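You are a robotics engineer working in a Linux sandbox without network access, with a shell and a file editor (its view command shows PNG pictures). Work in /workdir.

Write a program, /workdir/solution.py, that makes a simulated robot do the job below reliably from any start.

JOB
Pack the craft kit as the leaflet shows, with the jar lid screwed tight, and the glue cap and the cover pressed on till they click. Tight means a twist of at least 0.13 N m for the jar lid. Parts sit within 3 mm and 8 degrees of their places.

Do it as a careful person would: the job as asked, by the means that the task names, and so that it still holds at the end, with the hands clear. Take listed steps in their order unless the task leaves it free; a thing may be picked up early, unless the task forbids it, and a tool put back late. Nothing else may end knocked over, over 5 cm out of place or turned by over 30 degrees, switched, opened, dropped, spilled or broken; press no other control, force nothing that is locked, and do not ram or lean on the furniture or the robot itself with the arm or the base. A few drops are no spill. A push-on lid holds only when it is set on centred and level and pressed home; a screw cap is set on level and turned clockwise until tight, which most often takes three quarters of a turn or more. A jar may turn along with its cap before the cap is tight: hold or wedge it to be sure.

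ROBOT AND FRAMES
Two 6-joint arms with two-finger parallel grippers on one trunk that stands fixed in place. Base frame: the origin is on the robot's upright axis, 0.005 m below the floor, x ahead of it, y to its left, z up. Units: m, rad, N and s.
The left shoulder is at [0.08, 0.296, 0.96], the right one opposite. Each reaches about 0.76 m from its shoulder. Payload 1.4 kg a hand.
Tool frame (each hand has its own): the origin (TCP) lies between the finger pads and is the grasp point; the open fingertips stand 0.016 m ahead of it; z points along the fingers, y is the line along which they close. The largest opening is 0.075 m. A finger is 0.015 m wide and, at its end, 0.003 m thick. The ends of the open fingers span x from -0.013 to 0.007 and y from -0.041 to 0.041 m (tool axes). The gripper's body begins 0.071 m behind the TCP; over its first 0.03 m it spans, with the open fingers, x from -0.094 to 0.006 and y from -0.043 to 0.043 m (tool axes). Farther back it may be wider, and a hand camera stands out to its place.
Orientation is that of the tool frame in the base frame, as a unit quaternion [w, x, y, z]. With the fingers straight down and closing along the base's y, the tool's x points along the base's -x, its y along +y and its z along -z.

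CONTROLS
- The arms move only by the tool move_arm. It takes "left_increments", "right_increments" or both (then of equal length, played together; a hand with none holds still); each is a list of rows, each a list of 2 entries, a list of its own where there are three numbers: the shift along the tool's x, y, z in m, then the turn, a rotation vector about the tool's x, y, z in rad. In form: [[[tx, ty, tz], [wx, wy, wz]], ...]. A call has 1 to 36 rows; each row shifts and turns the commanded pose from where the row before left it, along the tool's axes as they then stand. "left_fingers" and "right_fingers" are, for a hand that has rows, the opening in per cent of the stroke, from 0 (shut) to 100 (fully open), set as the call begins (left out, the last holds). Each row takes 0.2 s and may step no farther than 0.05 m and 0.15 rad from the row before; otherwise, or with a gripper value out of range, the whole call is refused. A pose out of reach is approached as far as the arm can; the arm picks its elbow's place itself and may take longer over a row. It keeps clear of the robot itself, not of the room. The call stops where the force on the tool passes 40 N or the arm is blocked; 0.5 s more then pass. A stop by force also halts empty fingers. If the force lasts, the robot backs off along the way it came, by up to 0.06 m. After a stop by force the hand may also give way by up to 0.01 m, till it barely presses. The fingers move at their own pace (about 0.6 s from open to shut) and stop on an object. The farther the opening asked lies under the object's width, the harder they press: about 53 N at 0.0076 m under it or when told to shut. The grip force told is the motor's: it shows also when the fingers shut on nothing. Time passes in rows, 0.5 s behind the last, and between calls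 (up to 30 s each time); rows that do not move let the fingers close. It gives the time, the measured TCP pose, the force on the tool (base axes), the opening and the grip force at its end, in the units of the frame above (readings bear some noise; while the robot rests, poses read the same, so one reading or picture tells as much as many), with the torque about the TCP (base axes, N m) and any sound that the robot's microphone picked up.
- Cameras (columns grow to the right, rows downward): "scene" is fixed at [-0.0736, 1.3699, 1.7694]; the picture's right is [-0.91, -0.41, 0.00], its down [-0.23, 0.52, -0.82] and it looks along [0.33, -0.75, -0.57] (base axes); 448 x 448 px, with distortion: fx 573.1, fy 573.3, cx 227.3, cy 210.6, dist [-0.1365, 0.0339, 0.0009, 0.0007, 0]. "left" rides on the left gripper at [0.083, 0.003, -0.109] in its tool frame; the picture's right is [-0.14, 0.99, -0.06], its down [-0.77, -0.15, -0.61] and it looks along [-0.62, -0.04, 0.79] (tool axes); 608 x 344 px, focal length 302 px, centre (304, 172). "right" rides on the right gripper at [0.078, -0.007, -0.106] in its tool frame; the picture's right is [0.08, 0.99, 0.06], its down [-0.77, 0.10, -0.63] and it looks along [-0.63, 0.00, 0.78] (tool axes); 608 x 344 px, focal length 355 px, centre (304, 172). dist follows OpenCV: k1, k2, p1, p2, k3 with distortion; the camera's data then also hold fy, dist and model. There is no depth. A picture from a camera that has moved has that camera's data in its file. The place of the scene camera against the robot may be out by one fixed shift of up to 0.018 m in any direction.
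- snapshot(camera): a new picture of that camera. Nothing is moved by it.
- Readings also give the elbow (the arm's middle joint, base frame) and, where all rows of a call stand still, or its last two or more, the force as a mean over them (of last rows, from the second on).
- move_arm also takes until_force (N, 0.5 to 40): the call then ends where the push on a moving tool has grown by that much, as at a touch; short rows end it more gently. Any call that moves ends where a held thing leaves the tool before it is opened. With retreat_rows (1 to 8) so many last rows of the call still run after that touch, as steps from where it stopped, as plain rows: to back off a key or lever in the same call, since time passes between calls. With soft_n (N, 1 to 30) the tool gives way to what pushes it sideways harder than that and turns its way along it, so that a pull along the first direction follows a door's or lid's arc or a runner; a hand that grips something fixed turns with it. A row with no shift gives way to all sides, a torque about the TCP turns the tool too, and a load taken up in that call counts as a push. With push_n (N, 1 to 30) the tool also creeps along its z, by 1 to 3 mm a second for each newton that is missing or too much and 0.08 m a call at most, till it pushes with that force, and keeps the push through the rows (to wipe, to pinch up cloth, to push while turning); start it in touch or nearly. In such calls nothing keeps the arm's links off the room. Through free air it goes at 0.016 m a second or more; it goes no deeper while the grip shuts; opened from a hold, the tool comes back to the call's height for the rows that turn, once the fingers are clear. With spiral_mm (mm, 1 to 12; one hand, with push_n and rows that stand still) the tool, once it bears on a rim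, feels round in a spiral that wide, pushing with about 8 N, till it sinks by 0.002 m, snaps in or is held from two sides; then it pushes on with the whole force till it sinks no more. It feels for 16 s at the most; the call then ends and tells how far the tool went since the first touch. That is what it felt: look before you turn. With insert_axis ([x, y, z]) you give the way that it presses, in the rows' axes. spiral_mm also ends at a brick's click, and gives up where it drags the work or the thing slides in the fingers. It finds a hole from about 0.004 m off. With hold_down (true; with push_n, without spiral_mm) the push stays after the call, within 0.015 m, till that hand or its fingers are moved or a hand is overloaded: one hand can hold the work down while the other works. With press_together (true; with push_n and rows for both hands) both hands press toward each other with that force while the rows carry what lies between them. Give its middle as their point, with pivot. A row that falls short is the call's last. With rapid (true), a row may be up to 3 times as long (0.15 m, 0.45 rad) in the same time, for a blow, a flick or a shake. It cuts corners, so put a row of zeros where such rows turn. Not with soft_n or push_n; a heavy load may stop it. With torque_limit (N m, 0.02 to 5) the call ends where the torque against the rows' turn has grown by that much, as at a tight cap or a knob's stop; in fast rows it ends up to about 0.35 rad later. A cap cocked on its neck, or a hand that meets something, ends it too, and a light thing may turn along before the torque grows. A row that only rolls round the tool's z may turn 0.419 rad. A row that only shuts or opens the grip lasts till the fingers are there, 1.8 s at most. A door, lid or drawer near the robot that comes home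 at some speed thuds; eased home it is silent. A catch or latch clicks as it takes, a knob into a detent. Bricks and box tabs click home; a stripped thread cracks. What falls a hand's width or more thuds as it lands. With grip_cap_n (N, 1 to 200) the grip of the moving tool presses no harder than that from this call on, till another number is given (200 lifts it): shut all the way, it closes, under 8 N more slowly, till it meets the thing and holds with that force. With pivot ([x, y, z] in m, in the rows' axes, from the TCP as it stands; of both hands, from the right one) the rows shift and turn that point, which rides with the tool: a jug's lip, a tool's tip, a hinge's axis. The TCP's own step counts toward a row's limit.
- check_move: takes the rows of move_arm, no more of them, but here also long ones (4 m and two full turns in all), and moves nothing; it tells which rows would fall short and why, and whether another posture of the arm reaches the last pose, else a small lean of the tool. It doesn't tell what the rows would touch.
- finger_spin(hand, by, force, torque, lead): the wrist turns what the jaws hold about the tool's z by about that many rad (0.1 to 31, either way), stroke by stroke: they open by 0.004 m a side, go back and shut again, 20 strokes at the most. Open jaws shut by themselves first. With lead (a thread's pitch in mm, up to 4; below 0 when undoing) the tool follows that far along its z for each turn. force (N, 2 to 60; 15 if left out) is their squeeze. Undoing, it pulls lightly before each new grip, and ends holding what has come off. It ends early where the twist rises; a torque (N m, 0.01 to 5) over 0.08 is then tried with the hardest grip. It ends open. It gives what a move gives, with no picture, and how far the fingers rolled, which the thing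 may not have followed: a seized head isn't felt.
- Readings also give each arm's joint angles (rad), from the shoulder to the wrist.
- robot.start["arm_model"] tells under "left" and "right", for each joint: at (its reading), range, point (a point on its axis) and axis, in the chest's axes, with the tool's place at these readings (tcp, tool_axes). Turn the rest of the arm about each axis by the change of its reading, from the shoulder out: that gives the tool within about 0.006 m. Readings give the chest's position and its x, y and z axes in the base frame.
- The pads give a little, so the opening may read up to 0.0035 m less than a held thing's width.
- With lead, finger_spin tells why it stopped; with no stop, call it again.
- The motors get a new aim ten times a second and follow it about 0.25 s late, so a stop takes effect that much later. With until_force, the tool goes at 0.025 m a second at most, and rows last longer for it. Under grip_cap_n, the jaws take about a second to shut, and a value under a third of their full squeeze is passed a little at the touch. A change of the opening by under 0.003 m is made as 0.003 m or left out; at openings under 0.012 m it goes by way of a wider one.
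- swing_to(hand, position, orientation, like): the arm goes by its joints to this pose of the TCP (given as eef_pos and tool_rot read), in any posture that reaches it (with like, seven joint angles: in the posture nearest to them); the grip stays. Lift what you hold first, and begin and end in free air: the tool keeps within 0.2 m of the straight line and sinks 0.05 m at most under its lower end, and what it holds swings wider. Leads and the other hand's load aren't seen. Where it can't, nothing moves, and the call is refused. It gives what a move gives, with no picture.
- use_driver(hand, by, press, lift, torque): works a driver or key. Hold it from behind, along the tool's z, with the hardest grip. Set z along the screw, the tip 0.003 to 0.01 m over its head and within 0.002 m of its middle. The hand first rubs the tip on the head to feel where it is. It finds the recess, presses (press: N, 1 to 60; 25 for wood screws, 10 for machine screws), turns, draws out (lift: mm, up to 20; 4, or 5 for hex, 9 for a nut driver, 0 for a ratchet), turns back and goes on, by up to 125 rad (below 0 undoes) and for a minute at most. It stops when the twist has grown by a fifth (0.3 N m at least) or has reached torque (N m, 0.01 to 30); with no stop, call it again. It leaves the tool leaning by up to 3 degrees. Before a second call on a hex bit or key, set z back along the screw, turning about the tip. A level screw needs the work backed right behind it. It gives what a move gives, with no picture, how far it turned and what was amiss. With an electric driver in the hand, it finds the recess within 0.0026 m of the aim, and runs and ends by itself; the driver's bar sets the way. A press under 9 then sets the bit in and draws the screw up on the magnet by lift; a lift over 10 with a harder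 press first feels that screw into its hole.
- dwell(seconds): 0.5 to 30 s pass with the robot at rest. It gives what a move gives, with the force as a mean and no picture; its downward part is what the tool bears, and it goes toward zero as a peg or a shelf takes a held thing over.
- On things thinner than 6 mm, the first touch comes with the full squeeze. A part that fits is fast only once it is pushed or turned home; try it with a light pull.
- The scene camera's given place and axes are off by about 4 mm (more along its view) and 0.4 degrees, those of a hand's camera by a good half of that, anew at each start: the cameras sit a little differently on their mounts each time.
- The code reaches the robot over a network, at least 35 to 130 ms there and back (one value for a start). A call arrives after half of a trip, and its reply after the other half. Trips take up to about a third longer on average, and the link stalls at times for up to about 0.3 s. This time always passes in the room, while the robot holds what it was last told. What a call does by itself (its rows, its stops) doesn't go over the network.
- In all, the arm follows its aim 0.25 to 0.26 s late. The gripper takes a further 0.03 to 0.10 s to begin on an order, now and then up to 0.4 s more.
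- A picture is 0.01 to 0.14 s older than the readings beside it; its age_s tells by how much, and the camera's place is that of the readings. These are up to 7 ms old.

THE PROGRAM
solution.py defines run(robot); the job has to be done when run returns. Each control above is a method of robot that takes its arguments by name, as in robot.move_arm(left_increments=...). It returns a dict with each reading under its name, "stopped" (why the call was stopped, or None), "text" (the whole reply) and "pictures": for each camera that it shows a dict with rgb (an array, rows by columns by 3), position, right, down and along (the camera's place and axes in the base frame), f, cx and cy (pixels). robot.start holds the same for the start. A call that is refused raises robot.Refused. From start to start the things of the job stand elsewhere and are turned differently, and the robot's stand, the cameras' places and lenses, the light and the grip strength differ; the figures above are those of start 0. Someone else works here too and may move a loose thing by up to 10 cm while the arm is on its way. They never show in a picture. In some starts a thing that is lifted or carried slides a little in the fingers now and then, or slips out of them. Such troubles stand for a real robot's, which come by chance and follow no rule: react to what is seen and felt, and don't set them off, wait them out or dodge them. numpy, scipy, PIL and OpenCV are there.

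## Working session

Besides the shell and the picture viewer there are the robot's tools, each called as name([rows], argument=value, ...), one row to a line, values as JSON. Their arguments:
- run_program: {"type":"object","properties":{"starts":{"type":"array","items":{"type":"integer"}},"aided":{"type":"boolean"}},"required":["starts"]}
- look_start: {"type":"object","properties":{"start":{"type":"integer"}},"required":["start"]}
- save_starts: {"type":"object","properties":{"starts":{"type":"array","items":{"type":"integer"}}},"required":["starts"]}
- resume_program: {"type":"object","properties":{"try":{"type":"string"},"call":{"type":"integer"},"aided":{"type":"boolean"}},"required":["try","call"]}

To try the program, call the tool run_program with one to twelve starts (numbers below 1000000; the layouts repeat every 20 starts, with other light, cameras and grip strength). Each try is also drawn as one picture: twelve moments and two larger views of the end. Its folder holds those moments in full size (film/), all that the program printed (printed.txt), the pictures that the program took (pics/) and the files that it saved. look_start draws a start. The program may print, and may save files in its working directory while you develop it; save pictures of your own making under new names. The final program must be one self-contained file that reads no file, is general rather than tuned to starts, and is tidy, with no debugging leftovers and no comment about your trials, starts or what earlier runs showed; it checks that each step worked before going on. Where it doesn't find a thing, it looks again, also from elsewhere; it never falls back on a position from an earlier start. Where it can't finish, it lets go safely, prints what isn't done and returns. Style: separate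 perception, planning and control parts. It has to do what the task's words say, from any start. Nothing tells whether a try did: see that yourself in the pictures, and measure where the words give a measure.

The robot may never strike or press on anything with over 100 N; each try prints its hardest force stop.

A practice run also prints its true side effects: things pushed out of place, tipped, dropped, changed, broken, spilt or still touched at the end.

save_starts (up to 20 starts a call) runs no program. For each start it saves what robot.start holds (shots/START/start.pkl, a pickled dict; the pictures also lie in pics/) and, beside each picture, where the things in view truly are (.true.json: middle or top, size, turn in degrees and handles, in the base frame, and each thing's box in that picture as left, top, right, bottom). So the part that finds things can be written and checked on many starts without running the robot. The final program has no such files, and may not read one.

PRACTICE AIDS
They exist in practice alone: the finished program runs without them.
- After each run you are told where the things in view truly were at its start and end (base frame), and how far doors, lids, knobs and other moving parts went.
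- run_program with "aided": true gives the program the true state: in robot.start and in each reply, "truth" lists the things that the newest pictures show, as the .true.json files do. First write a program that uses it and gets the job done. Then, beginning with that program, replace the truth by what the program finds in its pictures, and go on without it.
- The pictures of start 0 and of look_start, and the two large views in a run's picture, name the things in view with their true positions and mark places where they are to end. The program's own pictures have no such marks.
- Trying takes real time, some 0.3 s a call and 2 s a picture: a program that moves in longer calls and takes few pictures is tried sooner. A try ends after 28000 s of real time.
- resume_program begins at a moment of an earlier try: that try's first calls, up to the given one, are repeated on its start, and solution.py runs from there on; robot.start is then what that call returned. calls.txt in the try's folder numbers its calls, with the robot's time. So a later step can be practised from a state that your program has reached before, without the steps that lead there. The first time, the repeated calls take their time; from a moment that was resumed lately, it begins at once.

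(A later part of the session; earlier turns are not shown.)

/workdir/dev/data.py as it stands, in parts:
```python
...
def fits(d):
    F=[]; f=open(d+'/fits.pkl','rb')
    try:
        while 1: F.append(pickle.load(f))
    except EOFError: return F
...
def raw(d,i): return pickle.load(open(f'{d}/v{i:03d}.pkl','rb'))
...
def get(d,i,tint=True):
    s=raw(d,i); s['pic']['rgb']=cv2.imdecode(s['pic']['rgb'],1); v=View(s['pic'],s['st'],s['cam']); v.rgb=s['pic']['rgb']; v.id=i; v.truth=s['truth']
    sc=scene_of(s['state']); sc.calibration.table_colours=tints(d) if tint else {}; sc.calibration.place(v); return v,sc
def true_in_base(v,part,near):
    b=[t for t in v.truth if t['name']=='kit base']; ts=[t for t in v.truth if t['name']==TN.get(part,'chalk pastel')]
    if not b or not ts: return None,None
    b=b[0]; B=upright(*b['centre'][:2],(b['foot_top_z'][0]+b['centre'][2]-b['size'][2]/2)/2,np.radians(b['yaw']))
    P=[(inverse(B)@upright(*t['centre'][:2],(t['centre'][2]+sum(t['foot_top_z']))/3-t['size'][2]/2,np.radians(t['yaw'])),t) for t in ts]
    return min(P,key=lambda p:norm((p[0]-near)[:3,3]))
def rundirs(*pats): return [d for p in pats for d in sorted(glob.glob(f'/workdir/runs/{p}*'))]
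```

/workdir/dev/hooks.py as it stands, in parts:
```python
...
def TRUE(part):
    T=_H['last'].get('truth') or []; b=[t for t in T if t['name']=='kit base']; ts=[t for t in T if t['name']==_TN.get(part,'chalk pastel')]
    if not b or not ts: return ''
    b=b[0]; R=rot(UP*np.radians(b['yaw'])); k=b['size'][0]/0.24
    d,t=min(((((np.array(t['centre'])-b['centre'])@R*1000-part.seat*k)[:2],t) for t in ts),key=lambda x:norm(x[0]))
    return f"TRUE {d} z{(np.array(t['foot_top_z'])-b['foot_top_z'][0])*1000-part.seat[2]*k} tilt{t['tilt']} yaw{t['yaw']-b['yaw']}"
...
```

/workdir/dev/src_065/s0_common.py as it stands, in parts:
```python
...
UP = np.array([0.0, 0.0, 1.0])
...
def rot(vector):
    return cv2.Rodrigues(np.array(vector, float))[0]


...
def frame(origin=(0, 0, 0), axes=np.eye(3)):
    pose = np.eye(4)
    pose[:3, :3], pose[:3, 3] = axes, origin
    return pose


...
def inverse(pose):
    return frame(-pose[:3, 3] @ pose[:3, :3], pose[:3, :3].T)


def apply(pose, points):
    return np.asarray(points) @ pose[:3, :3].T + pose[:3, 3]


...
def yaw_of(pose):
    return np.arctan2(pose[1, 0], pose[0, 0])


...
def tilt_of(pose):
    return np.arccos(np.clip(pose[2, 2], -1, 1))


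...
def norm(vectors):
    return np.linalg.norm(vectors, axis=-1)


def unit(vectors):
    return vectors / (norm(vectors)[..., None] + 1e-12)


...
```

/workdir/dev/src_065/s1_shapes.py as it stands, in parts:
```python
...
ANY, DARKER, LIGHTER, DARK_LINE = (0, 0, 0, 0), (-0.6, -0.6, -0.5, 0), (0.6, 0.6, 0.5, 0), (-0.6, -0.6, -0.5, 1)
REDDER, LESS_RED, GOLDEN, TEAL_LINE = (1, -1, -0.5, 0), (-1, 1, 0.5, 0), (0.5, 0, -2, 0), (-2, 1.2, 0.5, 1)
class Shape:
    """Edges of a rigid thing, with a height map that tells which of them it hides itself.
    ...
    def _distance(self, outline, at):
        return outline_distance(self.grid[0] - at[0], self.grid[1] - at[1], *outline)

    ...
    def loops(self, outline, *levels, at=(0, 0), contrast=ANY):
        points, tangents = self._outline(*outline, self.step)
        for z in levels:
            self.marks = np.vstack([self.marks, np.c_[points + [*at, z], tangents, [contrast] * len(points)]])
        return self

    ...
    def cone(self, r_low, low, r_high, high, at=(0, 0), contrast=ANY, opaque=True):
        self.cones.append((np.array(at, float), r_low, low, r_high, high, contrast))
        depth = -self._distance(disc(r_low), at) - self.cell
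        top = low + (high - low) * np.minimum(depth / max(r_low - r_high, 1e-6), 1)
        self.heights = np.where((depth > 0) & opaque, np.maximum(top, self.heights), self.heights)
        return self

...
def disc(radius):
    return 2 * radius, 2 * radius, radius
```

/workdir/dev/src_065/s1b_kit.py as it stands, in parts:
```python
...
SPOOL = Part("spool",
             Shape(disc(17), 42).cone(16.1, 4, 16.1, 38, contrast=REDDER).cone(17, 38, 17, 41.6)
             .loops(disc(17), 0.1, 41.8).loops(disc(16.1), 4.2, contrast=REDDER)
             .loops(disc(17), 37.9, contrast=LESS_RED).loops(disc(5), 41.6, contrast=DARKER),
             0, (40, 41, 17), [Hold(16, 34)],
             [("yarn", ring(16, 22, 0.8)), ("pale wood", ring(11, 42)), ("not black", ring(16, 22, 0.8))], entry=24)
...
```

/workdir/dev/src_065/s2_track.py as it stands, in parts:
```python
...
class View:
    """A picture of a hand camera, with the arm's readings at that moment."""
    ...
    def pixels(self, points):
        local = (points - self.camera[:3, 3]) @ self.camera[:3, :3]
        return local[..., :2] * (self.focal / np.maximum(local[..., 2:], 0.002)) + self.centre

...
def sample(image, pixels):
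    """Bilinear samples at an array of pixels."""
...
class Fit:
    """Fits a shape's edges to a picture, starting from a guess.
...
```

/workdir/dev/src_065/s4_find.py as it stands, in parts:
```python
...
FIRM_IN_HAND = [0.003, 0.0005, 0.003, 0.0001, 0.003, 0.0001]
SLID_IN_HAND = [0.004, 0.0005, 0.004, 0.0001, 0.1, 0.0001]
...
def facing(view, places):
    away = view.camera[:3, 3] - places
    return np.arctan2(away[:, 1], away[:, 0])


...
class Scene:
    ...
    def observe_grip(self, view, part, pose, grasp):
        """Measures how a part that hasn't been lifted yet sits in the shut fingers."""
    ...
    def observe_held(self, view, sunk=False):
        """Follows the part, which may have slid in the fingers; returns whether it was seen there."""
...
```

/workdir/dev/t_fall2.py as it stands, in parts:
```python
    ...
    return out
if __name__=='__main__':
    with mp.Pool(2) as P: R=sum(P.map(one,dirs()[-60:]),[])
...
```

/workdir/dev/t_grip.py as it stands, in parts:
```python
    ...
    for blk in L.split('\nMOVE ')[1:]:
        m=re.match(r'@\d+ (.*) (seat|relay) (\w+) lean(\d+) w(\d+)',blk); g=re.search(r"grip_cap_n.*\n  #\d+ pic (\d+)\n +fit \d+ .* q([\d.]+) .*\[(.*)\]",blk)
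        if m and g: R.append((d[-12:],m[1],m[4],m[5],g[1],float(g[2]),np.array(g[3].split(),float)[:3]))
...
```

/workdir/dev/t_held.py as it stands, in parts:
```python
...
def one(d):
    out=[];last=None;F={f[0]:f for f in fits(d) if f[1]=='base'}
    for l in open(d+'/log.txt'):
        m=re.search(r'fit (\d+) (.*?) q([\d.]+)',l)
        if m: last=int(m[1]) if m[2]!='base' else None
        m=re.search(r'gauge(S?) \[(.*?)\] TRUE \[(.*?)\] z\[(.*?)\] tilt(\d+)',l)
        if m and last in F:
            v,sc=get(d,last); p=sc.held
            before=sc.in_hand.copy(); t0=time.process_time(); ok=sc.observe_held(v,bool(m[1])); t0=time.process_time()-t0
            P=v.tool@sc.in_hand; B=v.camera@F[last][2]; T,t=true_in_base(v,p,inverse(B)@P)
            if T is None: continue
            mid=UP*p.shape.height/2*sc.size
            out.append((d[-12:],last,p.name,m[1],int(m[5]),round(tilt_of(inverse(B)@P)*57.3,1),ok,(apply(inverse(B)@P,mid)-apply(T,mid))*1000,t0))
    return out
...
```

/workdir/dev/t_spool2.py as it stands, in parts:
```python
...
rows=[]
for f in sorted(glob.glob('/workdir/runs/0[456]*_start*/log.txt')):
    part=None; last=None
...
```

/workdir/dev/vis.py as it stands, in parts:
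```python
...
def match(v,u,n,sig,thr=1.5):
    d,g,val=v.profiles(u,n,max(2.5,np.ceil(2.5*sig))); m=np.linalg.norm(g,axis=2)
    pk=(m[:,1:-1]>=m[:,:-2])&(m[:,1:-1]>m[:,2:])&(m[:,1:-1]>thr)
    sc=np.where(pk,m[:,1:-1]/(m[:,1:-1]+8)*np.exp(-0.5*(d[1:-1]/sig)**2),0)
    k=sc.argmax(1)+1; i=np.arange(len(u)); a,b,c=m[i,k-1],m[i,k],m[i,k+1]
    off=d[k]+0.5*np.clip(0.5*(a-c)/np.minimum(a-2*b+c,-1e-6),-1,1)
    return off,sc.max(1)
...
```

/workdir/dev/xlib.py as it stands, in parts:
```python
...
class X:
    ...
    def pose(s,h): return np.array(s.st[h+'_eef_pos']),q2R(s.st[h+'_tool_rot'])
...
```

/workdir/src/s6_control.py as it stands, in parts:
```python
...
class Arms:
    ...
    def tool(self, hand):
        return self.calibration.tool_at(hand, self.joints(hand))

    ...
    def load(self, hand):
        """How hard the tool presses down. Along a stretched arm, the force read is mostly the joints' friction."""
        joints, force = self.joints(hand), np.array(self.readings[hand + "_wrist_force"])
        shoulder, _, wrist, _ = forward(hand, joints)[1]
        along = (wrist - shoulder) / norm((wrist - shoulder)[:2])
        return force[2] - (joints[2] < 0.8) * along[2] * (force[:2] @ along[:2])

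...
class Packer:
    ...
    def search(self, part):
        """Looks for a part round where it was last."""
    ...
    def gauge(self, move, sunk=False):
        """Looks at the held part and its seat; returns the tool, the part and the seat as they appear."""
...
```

View /workdir/v/spool_312.png

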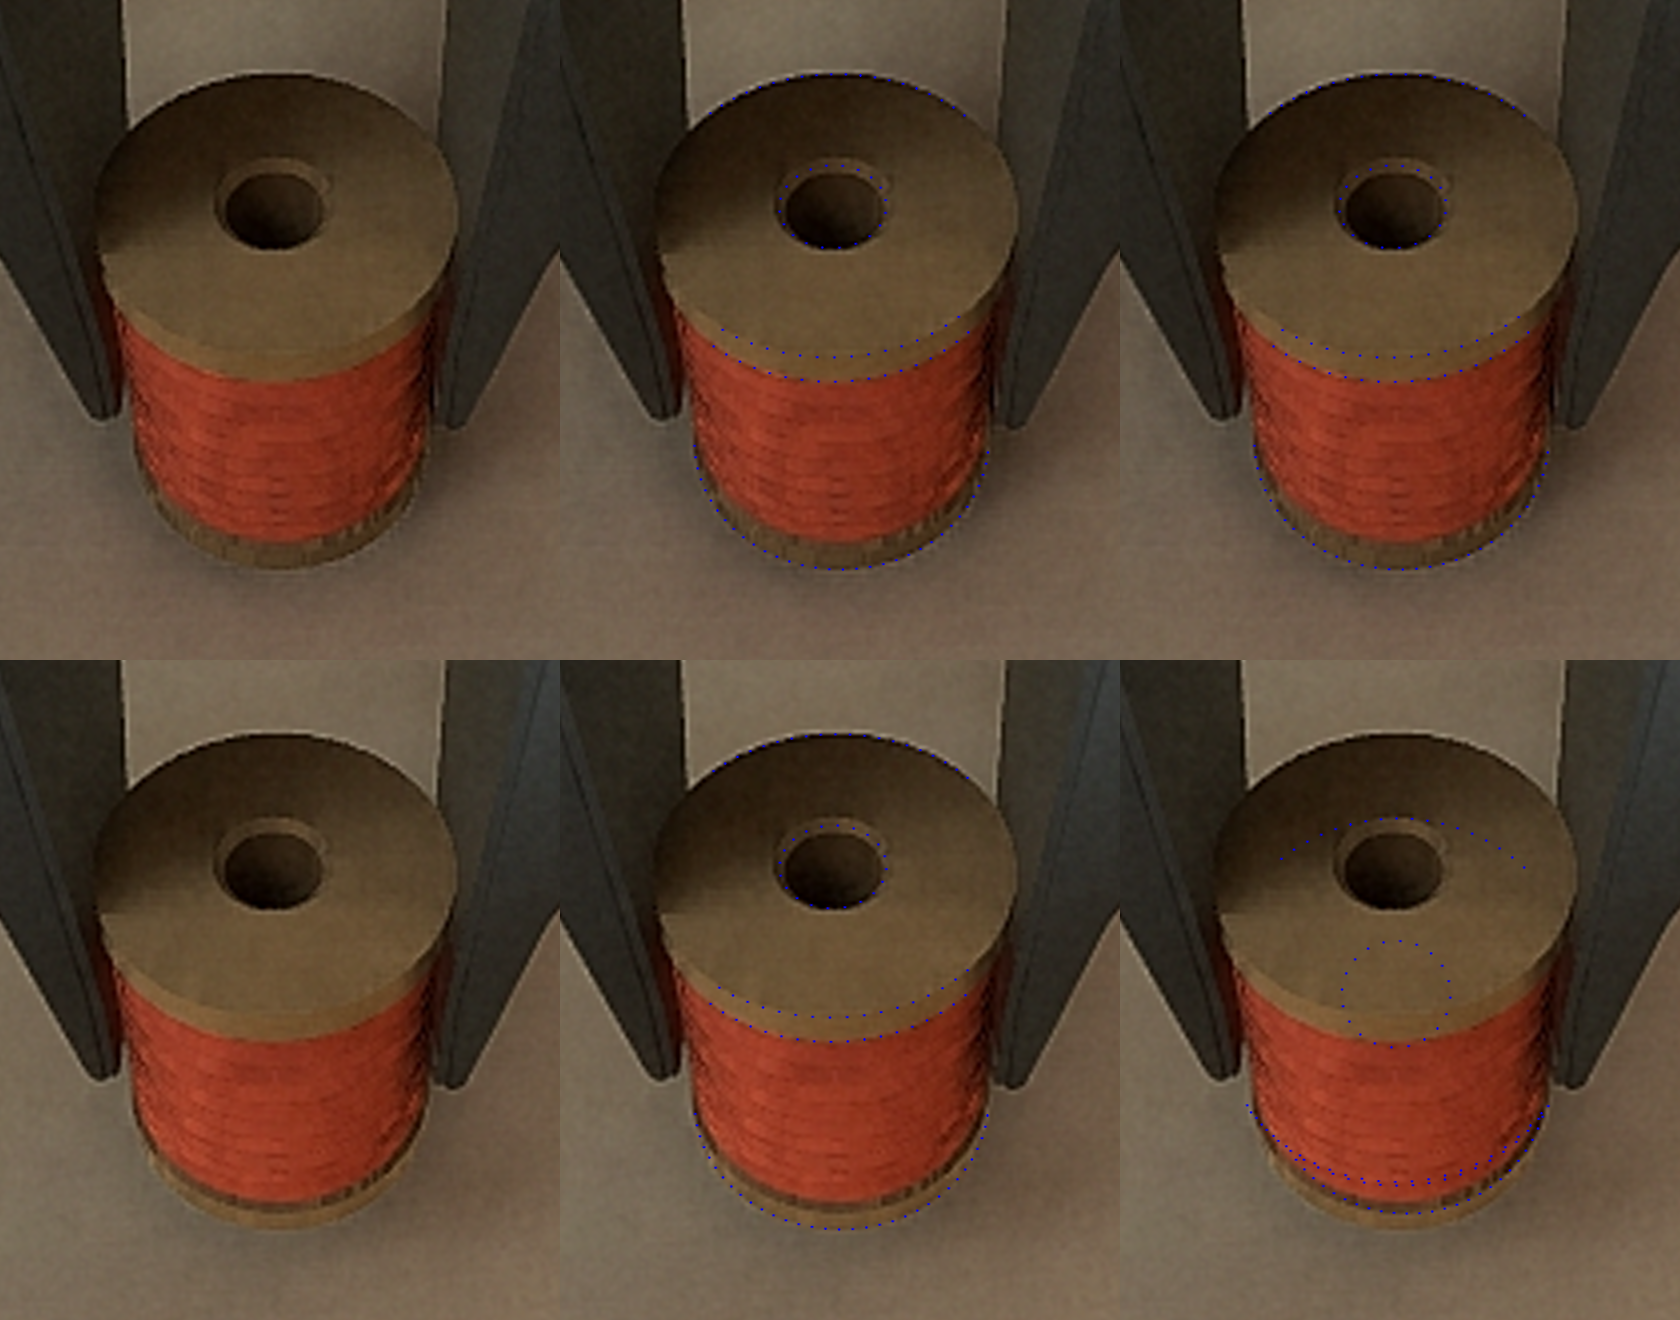

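```bash
cd /workdir/dev && cat > t_chain.py <<'EOF'
# replays the in-hand tracking of whole seat moves; caches the chains, so that variants can be compared
from data import *
import sys,re,time,os,multiprocessing as mp
np.set_printoptions(suppress=True,precision=1,linewidth=200)
def chains(d):
    out=[];cur=None;pic=0;F={f[0]:f for f in fits(d) if f[1]=='base'}
    for l in open(d+'/log.txt'):
        if l.startswith('MOVE'):
            m=re.match(r'MOVE @\d+ (.*?) (seat|relay|slide|drag|screw) ',l); cur=None
            if m and m[2]=='seat': cur=dict(d=d,part=m[1],steps=[]); out.append(cur); lastpics=[]
        m=re.search(r'#\d+ pic (\d+)',l)
        if m:
            pic=int(m[1])
        m=re.search(r' gauge(S?) \[(.*?)\] TRUE \[(.*?)\] z\[(.*?)\] tilt(\d+)',l)
        if m and cur is not None and pic in F:
            if not cur['steps']: cur['steps']+= [(pic-2,'G',None,None),(pic-1,'L',None,None)]
            cur['steps'].append((pic,m[1],int(m[5]),F[pic][2]))
    return [c for c in out if c['steps']]
def replay(c,first_only=True):
    out=[];hand=None;extra={}
    for pic,kind,tilt,B in c['steps']:
        v,sc=get(c['d'],pic)
        if kind=='G':
            st=raw(c['d'],pic+1)['state']
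            if st['held']!=c['part'] : return out
            sc.held,sc.in_hand=N[st['held']],st['in_hand']; sc.loose.pop(sc.held,None)
            sc.observe_grip(v,sc.held,v.tool@sc.in_hand,inverse(sc.in_hand)); ok=True
        else:
            if sc.held is None: return out
            sc.in_hand=hand; sc.__dict__.update(extra); ok=sc.observe_held(v,kind=='S')
        hand=sc.in_hand; extra={k:x for k,x in sc.__dict__.items() if k in('grip_quality',)}
        if B is not None:
            p=sc.held; P=v.tool@hand; B=v.camera@B; T,t=true_in_base(v,p,inverse(B)@P)
            if T is None: continue
            mid=UP*p.shape.height/2*sc.size; ahead=inverse(B)[:3,:3]@unit(np.cross(v.tool[:3,1],UP))
            e=(apply(inverse(B)@P,mid)-apply(T,mid))*1000
            out.append((c['d'][-12:],pic,p.name,kind,tilt,round(tilt_of(inverse(B)@P)*57.3,1),ok,np.array([e@ahead,e@np.cross(UP,ahead),e[2]])))
    return out
def report(R,limit=2.2):
    for k in sorted({r[2].split()[-1] for r in R}):
        for kind in ('','S'):
            a=np.array([r[7] for r in R if r[2].endswith(k) and r[3]==kind and norm(r[7])<20])
            if len(a): print(k,kind,len(a),'mean',a.mean(0).round(2).tolist(),'sd',a.std(0).round(2).tolist())
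    for r in R:
        if abs(r[4]-r[5])>1.9 or not r[6] or norm(r[7][:2])>limit: print(*r)
def all_chains(*pats): return [c for d in rundirs(*pats) if os.path.exists(d+'/fits.pkl') for c in chains(d)]
if __name__=='__main__':
    C=[c for c in all_chains(*sys.argv[3:]) if re.search(sys.argv[2],c['part'])]
    R=sum(mp.Pool(2).map(replay,C),[]); pickle.dump(R,open(f'/tmp/chain_{sys.argv[1]}.pkl','wb')); report(R)
EOF
ls -d ../runs/*/ | sed 's/.*runs\///; s/_start.*//' | uniq -c | tr '\n' ' '; for r in 055 058 059 060 061 062 063 064 066 067; do echo -n "$r:$(ls ../runs/${r}_*/v001.pkl 2>/dev/null | wc -l) "; done; echo; time python t_chain.py base spool 058 059 064 066 067
```

```text
      1 002       1 004       2 006       1 007       1 008       1 009      10 010       1 011       3 012       1 013       1 014       1 015       2 016       1 017       1 018       1 019       1 020       1 021       4 022       5 023       6 024       6 025       1 026       1 027       8 028      10 029       2 030      12 031       1 032       1 033       1 034       1 035       1 036       1 037       1 038       1 039      12 040       1 041      12 042      10 043       3 044      12 046      12 053       2 054       3 055       3 056       1 057      12 058      12 059      12 060       1 061       1 062       1 063      12 064      10 065      12 066      12 067      10 068      10 069 055:3 058:12 059:12 060:12 061:1 062:1 063:1 064:12 066:12 067:12 
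spool  183 mean [-0.32, 0.08, 0.19] sd [0.76, 0.53, 0.48]
spool S 126 mean [-0.18, 0.09, 0.16] sd [1.07, 0.48, 0.9]
064_start286 89 spool S 36 33.5 True [ 1.5 -0.2  0. ]
064_start286 90 spool  40 35.6 True [ 1.5  0.1 -0.3]
064_start286 116 spool  0 0.6 True [-2.2 -0.4  0.5]
066_start297 80 spool S 1 13.5 True [ 5.3 -0.  -1.8]
066_start301 105 spool  2 0.4 True [ 2.5  0.3 -1.4]
067_start312 84 spool  2 0.4 True [ 2.2  0.7 -2.2]
067_start312 85 spool  2 0.2 True [ 2.2  0.6 -2.3]
067_start312 87 spool S 47 29.1 True [ 4.8  0.9 -8.4]
067_start317 136 spool S 1 11.9 True [ 5.  -0.2 -1.3]
real	0m29.443s
user	0m51.851s
sys	0m1.512s
```

```bash
cd /workdir && cat src/s1_shapes.py && sed -n 1,84p src/s2_track.py
```

```text
# ======================================================================================
# The kit (nominal sizes in mm; one common scale is measured at run time)
# ======================================================================================


# How the colour changes toward the inside of an edge (r, g, b), and whether it is a thin line rather than a step.
ANY, DARKER, LIGHTER, DARK_LINE = (0, 0, 0, 0), (-0.6, -0.6, -0.5, 0), (0.6, 0.6, 0.5, 0), (-0.6, -0.6, -0.5, 1)
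REDDER, LESS_RED, GOLDEN, TEAL_LINE = (1, -1, -0.5, 0), (-1, 1, 0.5, 0), (0.5, 0, -2, 0), (-2, 1.2, 0.5, 1)


class Shape:
    """Edges of a rigid thing, with a height map that tells which of them it hides itself.

    An outline is (length, width, corner radius). Each row of marks is a point, a tangent and a contrast.
    """

    def __init__(self, outline, height, step=1.5):
        self.outline, self.height, self.step, self.cell = np.array(outline, float), height, step, step / 6
        self.marks, self.cones = np.zeros((0, 10)), []
        self.grid = np.meshgrid(*(np.arange(-s / 2 - 2, s / 2 + 2, self.cell) for s in outline[:2]),
                                indexing="ij", sparse=True)
        self.heights = np.full((self.grid[0].size, self.grid[1].size), -1e3, np.float32)
        self.rim = self._outline(*outline, min(outline[1] / 5, 12))[0]
        self.hull = np.vstack([self.rim, self.rim + UP * height])

    @staticmethod
    def _outline(length, width, radius, step):
        points, tangents = [], []
        for side, (a, b) in enumerate([(length / 2, width / 2), (width / 2, length / 2)] * 2):
            y = (_spread(2 * (b - radius), step) - 0.5) * 2 * (b - radius)
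            t = _spread(radius * np.pi / 2, step) * np.pi / 2
            arc = np.c_[a + radius * (np.cos(t) - 1), b + radius * (np.sin(t) - 1), 0 * t]
            turn = rot(UP * side * np.pi / 2).T
            points += [np.c_[a + 0 * y, y, 0 * y] @ turn, arc @ turn]
            tangents += [np.c_[0 * y, 1 + 0 * y, 0 * y] @ turn, np.c_[-np.sin(t), np.cos(t), 0 * t] @ turn]
        return np.vstack(points), np.vstack(tangents)

    def _distance(self, outline, at):
        return outline_distance(self.grid[0] - at[0], self.grid[1] - at[1], *outline)

    def lines(self, *corners):
        for a, b in itertools.pairwise(np.array(corners, float)):
            self.marks = np.vstack([self.marks, _line(a, b, _spread(norm(b - a), self.step), ANY)])
        return self

    def loops(self, outline, *levels, at=(0, 0), contrast=ANY):
        points, tangents = self._outline(*outline, self.step)
        for z in levels:
            self.marks = np.vstack([self.marks, np.c_[points + [*at, z], tangents, [contrast] * len(points)]])
        return self

    def block(self, outline, low, high):
        self.heights[(self._distance(outline, (0, 0)) < -self.cell) & (self.heights < high)] = high
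        if not outline[2]:
            for x, y in itertools.product((-outline[0] / 2, outline[0] / 2), (-outline[1] / 2, outline[1] / 2)):
                self.lines((x, y, low), (x, y, high))
        return self.loops(outline, low, high)

    def cone(self, r_low, low, r_high, high, at=(0, 0), contrast=ANY, opaque=True):
        self.cones.append((np.array(at, float), r_low, low, r_high, high, contrast))
        depth = -self._distance(disc(r_low), at) - self.cell
        top = low + (high - low) * np.minimum(depth / max(r_low - r_high, 1e-6), 1)
        self.heights = np.where((depth > 0) & opaque, np.maximum(top, self.heights), self.heights)
        return self

    def pocket(self, outline, floor, rim, at=(0, 0)):
        distance = self._distance(outline, at)
        self.heights = np.where(distance < self.cell, floor - 1, np.minimum(self.heights, rim + distance / 2))
        return self.loops(outline, floor, rim, at=at)

    def laid_over(self, size=1):
        """The pose in which the shape lies on its side, over the origin."""
        return frame(np.array([-self.height, 0, self.outline[0]]) * size / 2, turns(1, np.pi / 2))

    def edges(self, eye):
        """Marks of the edges and silhouettes that show from this eye point."""
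        marks = [self.marks]
        for at, r_low, low, r_high, high, contrast in self.cones:
            away = eye[:2] - at
            cosine = (r_low + (r_high - r_low) * (eye[2] - low) / (high - low)) / (norm(away) + 1e-9)
            for side in (-1, 1) if abs(cosine) < 0.95 else ():
                out = rot(UP * side * np.arccos(cosine))[:2, :2] @ unit(away)
                a, b = (np.r_[at + r_low * out, low], np.r_[at + r_high * out, high])[::side]
                marks.append(_line(a, b, _spread(norm(np.cross(b - a, unit(eye - a))), self.step), contrast))
        marks = np.vstack(marks)
        return marks[self.shows(marks[:, :3], eye)]

    def shows(self, points, eye):
        steps = np.r_[0.7, 1.4, np.arange(2, 14), np.arange(14, 60, 3)]
        rays = points[:, None] + unit(eye - points)[:, None] * steps[:, None]
        i, j = (np.clip((rays[..., k] - self.grid[k].flat[0]) / self.cell + 0.5, 0, self.heights.shape[k] - 1)
                for k in (0, 1))
        below = rays[..., 2] < np.clip(points[:, 2:], 0, 1.5)
        return (below | (rays[..., 2] > self.heights[i.astype(int), j.astype(int)])).all(1)


class Tipped(Shape):
    """A shape laid over by a quarter turn about its y axis."""

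    def __init__(self, shape):
        super().__init__((shape.height, shape.outline[1], 0), shape.outline[0])
        self.standing = shape

    def edges(self, eye):
        pose = self.standing.laid_over()
        marks = self.standing.edges(apply(inverse(pose), eye))
        return np.c_[apply(pose, marks[:, :3]), marks[:, 3:6] @ pose[:3, :3].T, marks[:, 6:]]


class Group:
    """Shapes that stand together and hide each other. A member is (shape, place, stride); stride 0 only hides."""

    def __init__(self, members):
        self.members = members

    def edges(self, eye):
        marks = np.vstack([shape.edges(eye - at)[::stride] + np.r_[at, np.zeros(7)]
                           for shape, at, stride in self.members if stride])
        return marks[self.shows(marks[:, :3], eye)]

    def shows(self, points, eye):
        shows = np.ones(len(points), bool)
        for shape, at, _ in self.members:
            near = shows & (outline_distance(*(points[:, :2] - at[:2]).T, *shape.outline) < 2 * shape.height)
            shows[near] = shape.shows(points[near] - at, eye - at)
        return shows


def _spread(length, step):
    count = round(length / step)
    return (np.arange(count) + 0.5) / max(count, 1)


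def _line(a, b, places, contrast):
    return np.r_[a, unit(b - a), contrast] + places[:, None] * np.r_[b - a, np.zeros(7)]


def disc(radius):
    return 2 * radius, 2 * radius, radius


# ======================================================================================
# Perception
# ======================================================================================


class View:
    """A picture of a hand camera, with the arm's readings at that moment."""

    FINGER = [(6, 0, 16), (-6, 0, 16), (6, 2, 16), (7, 9, -14), (8, 28, -55), (8, 28, -70), (-72, 0, -62)]
    PALM = list(itertools.product((8, -94), (-66, 66), (-62, -90)))

    def __init__(self, picture, readings, hand):
        reading = tool_reading(readings, hand)
        self.hand, self.joints, self.opening = hand, backward(hand, reading), readings[hand + "_opening"]
        self.focal, self.centre = picture["f"], np.array([picture["cx"], picture["cy"]]) - 0.5
        u, _, v = np.linalg.svd(np.array([picture["right"], picture["down"], picture["along"]]).T)
        self.given_mount = inverse(reading) @ frame(picture["position"], u @ v)
        self.image = cv2.GaussianBlur(np.asarray(picture["rgb"], np.float32), (0, 0), 0.6)
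        self.table_colour = None
        self.place(reading, self.given_mount)

    def place(self, tool, mount):
        """Sets where the tool and the camera truly are, and masks the gripper out."""
        self.tool, self.camera = tool, tool @ mount
        self.free = np.ones(self.image.shape[:2], np.uint8)
        finger = np.array(self.FINGER) * MM + [0, self.opening / 2, 0]
        for side in (-1, 1):
            self.blank(self.free, apply(tool, finger[[0, 1, 2, 3, 6]] * [1, side, 1]), 4)
            self.blank(self.free, apply(tool, finger[[1, 3, 4, 5, 6]] * [1, side, 1]), 5)
        self.blank(self.free, apply(tool, np.array(self.PALM) * MM), 12)

    def pixels(self, points):
        local = (points - self.camera[:3, 3]) @ self.camera[:3, :3]
        return local[..., :2] * (self.focal / np.maximum(local[..., 2:], 0.002)) + self.centre

    def blank(self, mask, points, margin):
        polygon = cv2.convexHull(np.clip(self.pixels(points), -2e4, 2e4).round().astype(np.int32))
        cv2.fillConvexPoly(mask, polygon, 0)
        cv2.polylines(mask, [polygon], True, 0, 2 * margin)

    def mask_without(self, hulls):
        mask = self.free.copy()
        for hull in hulls:
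            self.blank(mask, hull, 3)
        return mask

    @staticmethod
    def within(pixels, mask):
        height, width = mask.shape
        x, y = pixels[..., 0] + 0.5, pixels[..., 1] + 0.5
        inside = (x > 4) & (x < width - 4) & (y > 4) & (y < height - 4)
        return inside & (mask[(y * inside).astype(int), (x * inside).astype(int)] > 0)

    def edge_pixels(self, points, tangents):
        pixels = self.pixels(points)
        along = unit(self.pixels(points + 1e-4 * tangents) - pixels)
        return pixels, along[..., ::-1] * [1, -1]

    def nearest_edges(self, pixels, normals, contrasts, spread):
        """For each pixel: the offset of the likeliest edge along its normal, and a weight."""
        reach = max(2.5, np.ceil(2.5 * spread)) + 3
        offsets = np.arange(-reach, reach + 0.1, 0.5)
        line = pixels[:, None] + offsets[:, None] * normals[:, None]
        own = sum(sample(self.image, line + k * normals[:, None, ::-1] * [1, -1]) for k in (-0.7, 0.7)) / 2
        profile, count = own.copy(), np.ones(len(own))
        for k in (-2, -1, 1, 2):
            alike = (norm(np.roll(pixels, k, 0) - pixels) < 9) & ((np.roll(normals, k, 0) * normals).sum(1) > 0.8)
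            profile[alike] += np.roll(own, k, 0)[alike]
            count += alike
        profile /= count[:, None, None]
        tinted = np.einsum("npc,nc->np", profile, contrasts[:, :3])
        slope = np.select([contrasts[:, 3:] > 0, contrasts.any(1, keepdims=True)],
                          [tinted[:, 6:-6] - np.maximum(tinted[:, :-12], tinted[:, 12:]),
                           tinted[:, 7:-5] - tinted[:, 5:-7]], norm(profile[:, 7:-5] - profile[:, 5:-7]))
        before, here, after, offsets = slope[:, :-2], np.maximum(slope[:, 1:-1], 0), slope[:, 2:], offsets[7:-7]
        score = here / (here + 5) * np.exp(-0.5 * (offsets / spread) ** 2) * ((here >= before) & (here > after))
        best = np.arange(len(pixels)), score.argmax(1)
        curve = np.minimum(before[best] - 2 * here[best] + after[best], -1e-6)
        return offsets[best[1]] + np.clip(0.25 * (before[best] - after[best]) / curve, -0.5, 0.5), score[best]

    def edge_field(self):
        """Edge strength and direction per pixel, as a vector of the doubled angle."""
        gx, gy = cv2.Sobel(self.image, -1, 1, 0) / 8, cv2.Sobel(self.image, -1, 0, 1) / 8
```

```bash
cd /workdir/dev && cat ba.py | head -50; cat > t_spool4.py <<'EOF'
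from t_chain import *
C=[c for c in all_chains('058','059','064','066','067') if c['part']=='spool']
V=[]
for c in C:
    hov=[s for s in c['steps'] if s[1]=='' and s[2]==0]
    for pic,kind,tilt,B in [c['steps'][1]]+hov[-1:]:
        v,sc=get(c['d'],pic)
        if sc.held is not SPOOL: continue
        T=None
        if B is not None:
            B=v.camera@B; T,t=true_in_base(v,SPOOL,inverse(B)@v.tool@sc.in_hand); T=None if T is None else B@T
        V.append((v,sc.size,v.tool@sc.in_hand,T))
print(len(V)); pickle.dump([(dict(v.__dict__),s,p,T) for v,s,p,T in V],open('/tmp/spoolviews.pkl','wb'))
# the top face, rectified
tiles=[]
for v,s,p,T in V[::5][:24]:
    q=frame(p[:3,3],p[:3,:3]@rot(UP*(facing(v,p[None,:3,3])[0]-yaw_of(p))))
    g=np.arange(-8,8,0.06); X,Y=np.meshgrid(g,g,indexing='ij')
    im=sample(np.asarray(v.rgb,np.float32),v.pixels(apply(q,np.stack([X,Y,42+0*X],-1).reshape(-1,3)*s)).reshape(*X.shape,2))
    im=(im*200/im.max()).astype(np.uint8)[:,:,::-1].copy()
    for r in (4,5,6):
        for a in np.arange(0,6.28,0.39): cv2.circle(im,(int((8+r*np.cos(a))/0.06),int((8+r*np.sin(a))/0.06)),1,(255,0,0),-1)
    tiles.append(im)
cv2.imwrite('/workdir/v/spool_tops.png',np.vstack([np.hstack(tiles[i:i+6]) for i in range(0,len(tiles)//6*6,6)]))
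EOF
python t_spool4.py
```

```text
import pickle,sys
sys.path.insert(0,'/workdir/dev')
from vis import *
G0=dict(W=230,H=144,rl=8,zl=7,dw=216,dh=129,rd=6,zd=15,zf=7,s0=-88,sp=32,sy=-23,sw=16,sl=65,kw=11,kl=50,ch=1.0,qx=43,qy=-38,qw=30,jx=-18,jy=37,jr=18,bx=-80,by=39,br=13,px=38,py=38,pr=3.5,pz=39,hx=79,hy=0,hr=11,hz=28)
def feats(g):
    F=[('deck',0,0,g['dw'],g['dh'],g['rd'],g['zd']),('deckfoot',0,0,g['dw'],g['dh'],g['rd'],g['zl']),('ledge',0,0,g['W'],g['H'],g['rl'],g['zl']),('foot',0,0,g['W'],g['H'],g['rl'],0)]
    holes=[(g['s0']+i*g['sp'],g['sy'],g['sw'],g['sl'],0) for i in range(4)]+[(g['qx'],g['qy'],g['qw'],g['qw'],0),(g['jx'],g['jy'],2*g['jr'],2*g['jr'],g['jr']),(g['bx'],g['by'],2*g['br'],2*g['br'],g['br'])]
    for x,y,w,h,r in holes:
        F+=[('rim',x,y,w,h,r,g['zd']-g['ch']),('floor',x,y,w,h,r,g['zf'])]
    for i in range(4): F.append(('strip',g['s0']+i*g['sp'],g['sy'],g['kw'],g['kl'],0,g['zf']))
    pegs=[(g[k+'x'],g[k+'y'],g[k+'r'],g[k+'z']) for k in 'ph']
    for x,y,r,z in pegs: F+=[('pegtop',x,y,2*r,2*r,r,z),('pegfoot',x,y,2*r,2*r,r,g['zd'])]
    return F,holes,pegs
F0=feats(G0)[0]
def edges(g,cam):
    F,holes,pegs=feats(g);P=[];T=[];K=[]
    for i,f in enumerate(F):
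        KEY[0]=i; p,t=rrect(0,0,*f[3:]); p=p+[f[1],f[2],0];P.append(p);T.append(t);K+=[f[0]]*len(p)
    for x,y,r,z in pegs:
        d=cam[:2]-[x,y];L=np.linalg.norm(d);a=np.arctan2(d[1],d[0]);b=np.arccos(min(1,r/L))
        for s in(-1,1):
            zz=g['zd']+(z-g['zd'])*np.linspace(.1,.9,10)
            P.append(np.stack([zz*0+x+r*np.cos(a+s*b),zz*0+y+r*np.sin(a+s*b),zz],1));T.append(np.tile([0,0,1.],(10,1)));K+=['pegside']*10
    return np.vstack(P),np.vstack(T),np.array(K)
def sd(P,x,y,w,h,r):
    q=np.abs(P[...,:2]-[x,y])-[w/2-r,h/2-r]
    return np.linalg.norm(np.maximum(q,0),axis=-1)+np.minimum(q.max(-1),0)-r
def visible(g,P,cam):
    F,holes,pegs=feats(g)
    d=cam-P;d/=np.linalg.norm(d,axis=1,keepdims=True)
    Q=P[:,None]+d[:,None]*np.r_[np.arange(1,14,1.),np.arange(14,50,3)][None,:,None]
    e=0.15
    h=np.where(sd(Q,*F[2][1:6])<-e,g['zl'],-1);h=np.where(sd(Q,*F[0][1:6])<-e,g['zd'],h)
    for o in holes:
        s=sd(Q,*o); h=np.where(s<e,g['zf']-1,np.minimum(h,g['zd']-g['ch']+s*0.5))
    for x,y,r,z in pegs: h=np.where(sd(Q,x,y,2*r,2*r,r)<-e,z,h)
    return (Q[...,2]>h).all(1)
def setup(v,A,g,sc):
    cam=inv(A)[:3,3]/sc; P,T,K=edges(g,cam)
    ok=v.inside(v.px(app(A,P*sc))); ok[ok]=visible(g,P[ok],cam)
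    return P*sc,T,K,ok
def step(v,A,P,T,sig):
    u,n=normals(v,A,P,T); off,w=match(v,u,n,sig); C=app(A,P)
    N=np.c_[n,-(n*C[:,:2]).sum(1)/C[:,2]]*(v.f/C[:,2:]); c=C.mean(0)
    J=np.c_[N,np.cross(C-c,N)]
    lam=np.diag([1/0.003**2]*3+[1/0.03**2]*3)*sig**2*3
    x=np.linalg.solve((J.T*w)@J+lam,(J.T*w)@off); R=rv(x[3:])
    return T4(R,c-R@c+x[:3])@A,w.mean()
def track(v,A,g,sc,wide=True):
    best=None
124
```

View /workdir/v/spool_tops.png

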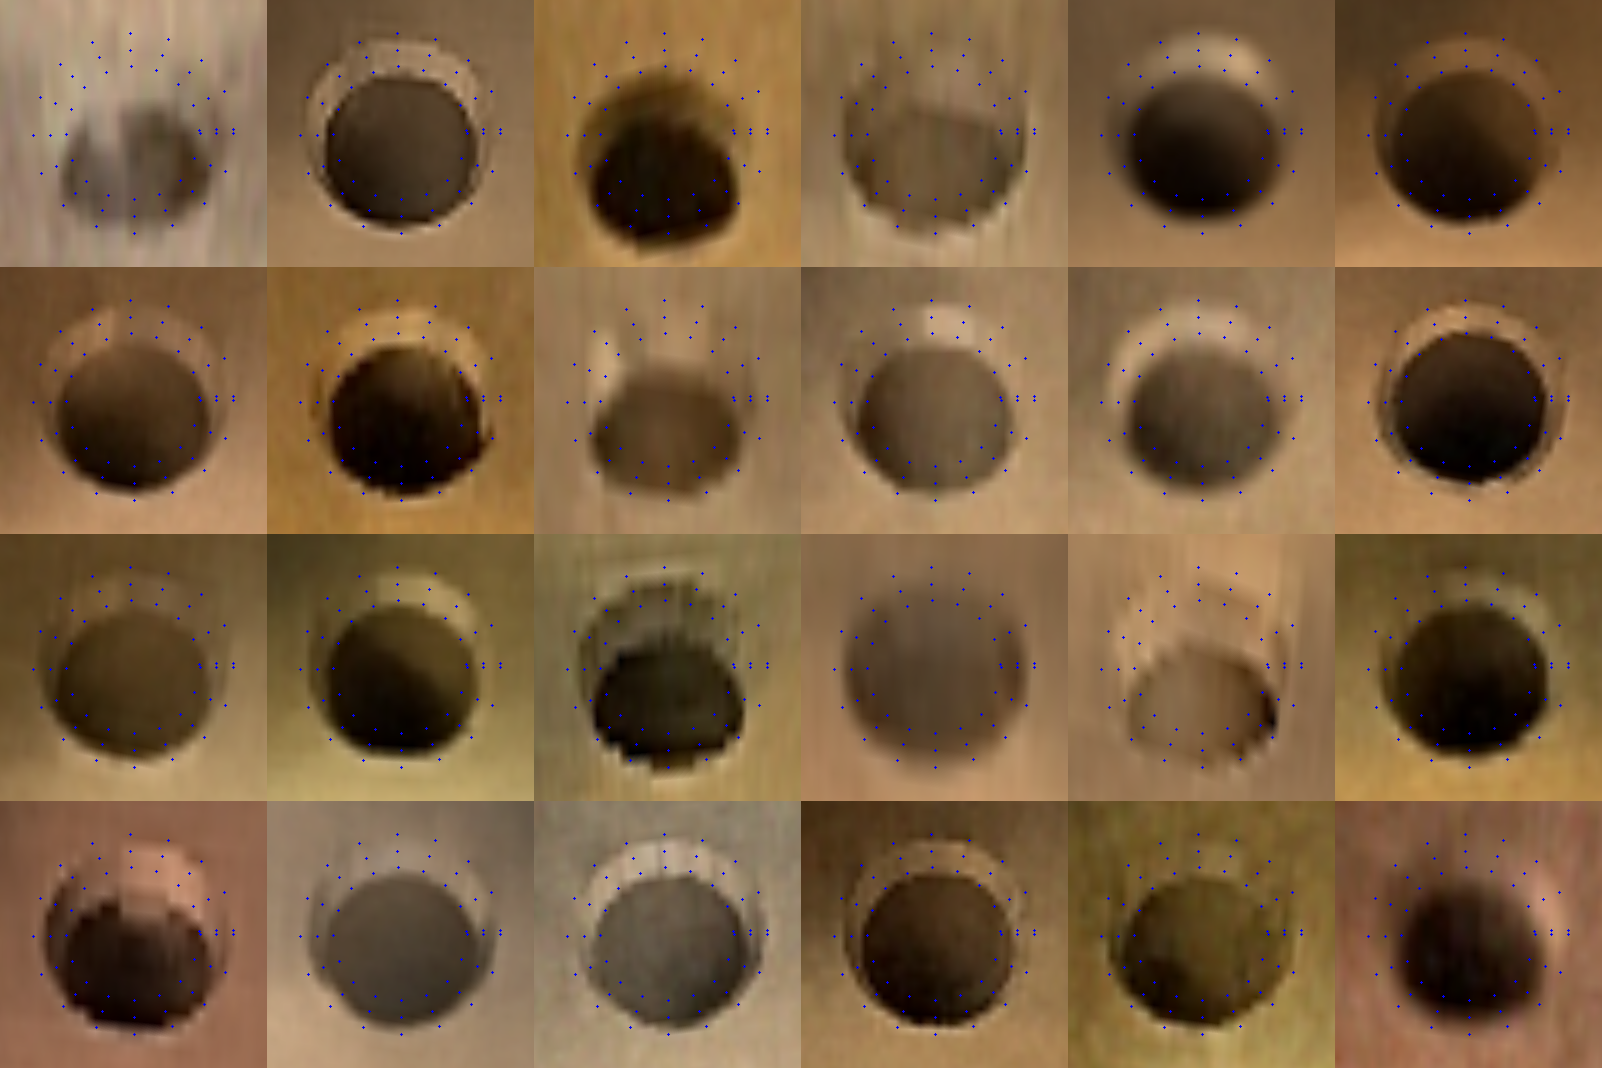

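```bash
cd /workdir/dev && cat > t_spool5.py <<'EOF'
from t_chain import *
V=[]
for d,s,p,T in pickle.load(open('/tmp/spoolviews.pkl','rb')):
    v=View.__new__(View); v.__dict__.update(d); V.append((v,s,p,T))
def shape(g):
    s=Shape(disc(17),42).cone(g['ry'],4,g['ry'],g['top'],contrast=REDDER).cone(g['rf'],38,g['rf'],41.6,opaque=False)
    s.loops(disc(g['rf']),g['z0'],g['z1']).loops(disc(g['ry']),g['zy'],contrast=REDDER).loops(disc(g['rf']),g['zf'],contrast=LESS_RED)
    d=s._distance(disc(g['rh']),(0,0)); s.heights=np.where(d<s.cell,0,np.minimum(s.heights,g['zh']+d*g['slope']))
    s.loops(disc(g['rh']),g['zh'],contrast=DARKER)
    if g['ro']: s.loops(disc(g['ro']),g['z1'])
    return s
G=dict(ry=16.1,rf=17,z0=0.1,z1=41.8,zy=4.2,zf=37.9,rh=4.6,zh=41,slope=0.5,ro=0,top=41.6)
def score(sh,lee=SLID_IN_HAND):
    Q=[];E=[]
    for v,s,p,T in V:
        closing=v.tool[:3,1]; ahead=unit(np.cross(closing,UP)); axes=np.c_[ahead,closing,np.cross(ahead,closing)]
        f=Fit(v,sh,s,p,np.array(lee),axes=axes); f=Fit(v,sh,s,f.pose,np.array(lee),axes=axes); Q.append((f.quality,f.count))
        if T is not None:
            mid=UP*21*s; e=(apply(f.pose,mid)-apply(T,mid))*1000; E.append((e@ahead,e@closing,e[2],np.degrees((f.pose[:3,2]-T[:3,2])@ahead)))
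    E=np.array(E); return np.mean(Q,0),E.mean(0),E.std(0),np.abs(E).max(0)
def job(a):
    name,g,lee=a; q,m,sd,mx=score(SPOOL.shape if g is None else shape(g),lee)
    return f"{name:22s} q{q[0]:.4f} n{q[1]:.0f} mean {m.round(2).tolist()} sd {sd.round(2).tolist()} max {mx.round(1).tolist()}"
if __name__=='__main__':
    G.update(eval(sys.argv[1])); J=[('old free',None,SLID_IN_HAND),('old firm',None,FIRM_IN_HAND),('new free',G,SLID_IN_HAND),('new firm',G,FIRM_IN_HAND)]
    for k,vals in eval(sys.argv[2]).items(): J+=[(f'{k}={x}',{**G,k:x},SLID_IN_HAND) for x in vals]
    for r in mp.Pool(2).imap(job,J): print(r,flush=True)
EOF
time python t_spool5.py "{}" "dict(ry=(15.9,16.3,16.5),rf=(16.9,17.1),z0=(-0.2,0.4),z1=(41.6,42),zy=(3.9,4.6),zf=(37.7,38.1),rh=(4.4,4.8),zh=(40.7,41.3),slope=(1,),ro=(5.6,),top=(38,))"
```

```text
old free               q0.7224 n111 mean [-0.38, 0.11, 0.28, 0.01] sd [0.66, 0.51, 0.34, 0.44] max [1.9, 1.2, 1.1, 1.8]
old firm               q0.7221 n111 mean [-0.37, 0.11, 0.23, 0.04] sd [0.68, 0.51, 0.38, 0.27] max [1.9, 1.2, 1.1, 0.9]
new free               q0.7065 n150 mean [-0.52, 0.09, 0.45, 0.16] sd [0.59, 0.5, 0.32, 0.36] max [1.8, 1.2, 1.2, 1.3]
new firm               q0.7055 n150 mean [-0.53, 0.09, 0.51, 0.08] sd [0.59, 0.5, 0.45, 0.21] max [1.8, 1.2, 2.3, 0.7]
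ry=15.9                q0.6945 n151 mean [-0.58, 0.11, 0.48, 0.2] sd [0.59, 0.5, 0.32, 0.35] max [1.7, 1.2, 1.3, 1.4]
ry=16.3                q0.7162 n149 mean [-0.45, 0.07, 0.39, 0.14] sd [0.58, 0.5, 0.3, 0.32] max [1.7, 1.2, 1.1, 1.1]
ry=16.5                q0.7215 n148 mean [-0.35, 0.07, 0.32, 0.1] sd [0.58, 0.49, 0.31, 0.33] max [1.6, 1.2, 1.0, 1.4]
rf=16.9                q0.7089 n150 mean [-0.83, 0.08, 0.78, 0.05] sd [0.6, 0.49, 0.37, 0.35] max [2.1, 1.2, 1.8, 1.1]
rf=17.1                q0.7038 n150 mean [-0.22, 0.1, 0.14, 0.26] sd [0.58, 0.5, 0.33, 0.39] max [1.3, 1.3, 0.9, 1.5]
z0=-0.2                q0.7068 n150 mean [-0.27, 0.1, 0.31, 0.03] sd [0.54, 0.5, 0.34, 0.37] max [1.3, 1.3, 1.2, 1.2]
z0=0.4                 q0.7060 n150 mean [-0.79, 0.08, 0.59, 0.3] sd [0.67, 0.5, 0.3, 0.33] max [2.3, 1.2, 1.2, 1.3]
z1=41.6                q0.6968 n150 mean [-0.72, 0.09, 0.74, 0.11] sd [0.62, 0.5, 0.34, 0.38] max [2.0, 1.2, 1.7, 1.5]
z1=42                  q0.7111 n150 mean [-0.33, 0.09, 0.16, 0.19] sd [0.57, 0.5, 0.32, 0.34] max [1.5, 1.2, 1.0, 1.3]
zy=3.9                 q0.7015 n150 mean [-0.5, 0.08, 0.44, 0.14] sd [0.59, 0.5, 0.31, 0.36] max [1.7, 1.2, 1.2, 1.3]
zy=4.6                 q0.7127 n150 mean [-0.6, 0.1, 0.48, 0.2] sd [0.59, 0.5, 0.31, 0.33] max [1.8, 1.2, 1.2, 1.3]
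zf=37.7                q0.7103 n150 mean [-0.46, 0.09, 0.39, 0.29] sd [0.59, 0.5, 0.32, 0.32] max [1.7, 1.2, 1.1, 1.3]
zf=38.1                q0.6962 n150 mean [-0.58, 0.09, 0.51, 0.03] sd [0.59, 0.5, 0.34, 0.4] max [1.8, 1.2, 1.5, 1.5]
rh=4.4                 q0.7020 n150 mean [-0.56, 0.09, 0.51, 0.15] sd [0.59, 0.5, 0.33, 0.34] max [1.8, 1.2, 1.4, 1.1]
rh=4.8                 q0.7006 n150 mean [-0.48, 0.09, 0.39, 0.19] sd [0.59, 0.5, 0.31, 0.34] max [1.8, 1.2, 1.0, 1.3]
zh=40.7                q0.7063 n150 mean [-0.59, 0.09, 0.55, 0.17] sd [0.6, 0.5, 0.31, 0.34] max [1.8, 1.2, 1.3, 1.3]
zh=41.3                q0.6952 n150 mean [-0.46, 0.09, 0.37, 0.14] sd [0.58, 0.5, 0.35, 0.39] max [1.7, 1.2, 1.5, 1.6]
slope=1                q0.7063 n148 mean [-0.52, 0.09, 0.44, 0.16] sd [0.59, 0.5, 0.32, 0.36] max [1.8, 1.2, 1.2, 1.3]
ro=5.6                 q0.6955 n174 mean [-0.54, 0.09, 0.49, 0.2] sd [0.6, 0.5, 0.32, 0.35] max [1.8, 1.2, 1.2, 1.4]
top=38                 q0.6251 n172 mean [-0.52, 0.09, 0.44, 0.17] sd [0.6, 0.5, 0.31, 0.34] max [1.8, 1.2, 1.2, 1.3]
real	0m23.389s
user	0m44.847s
sys	0m0.249s
```

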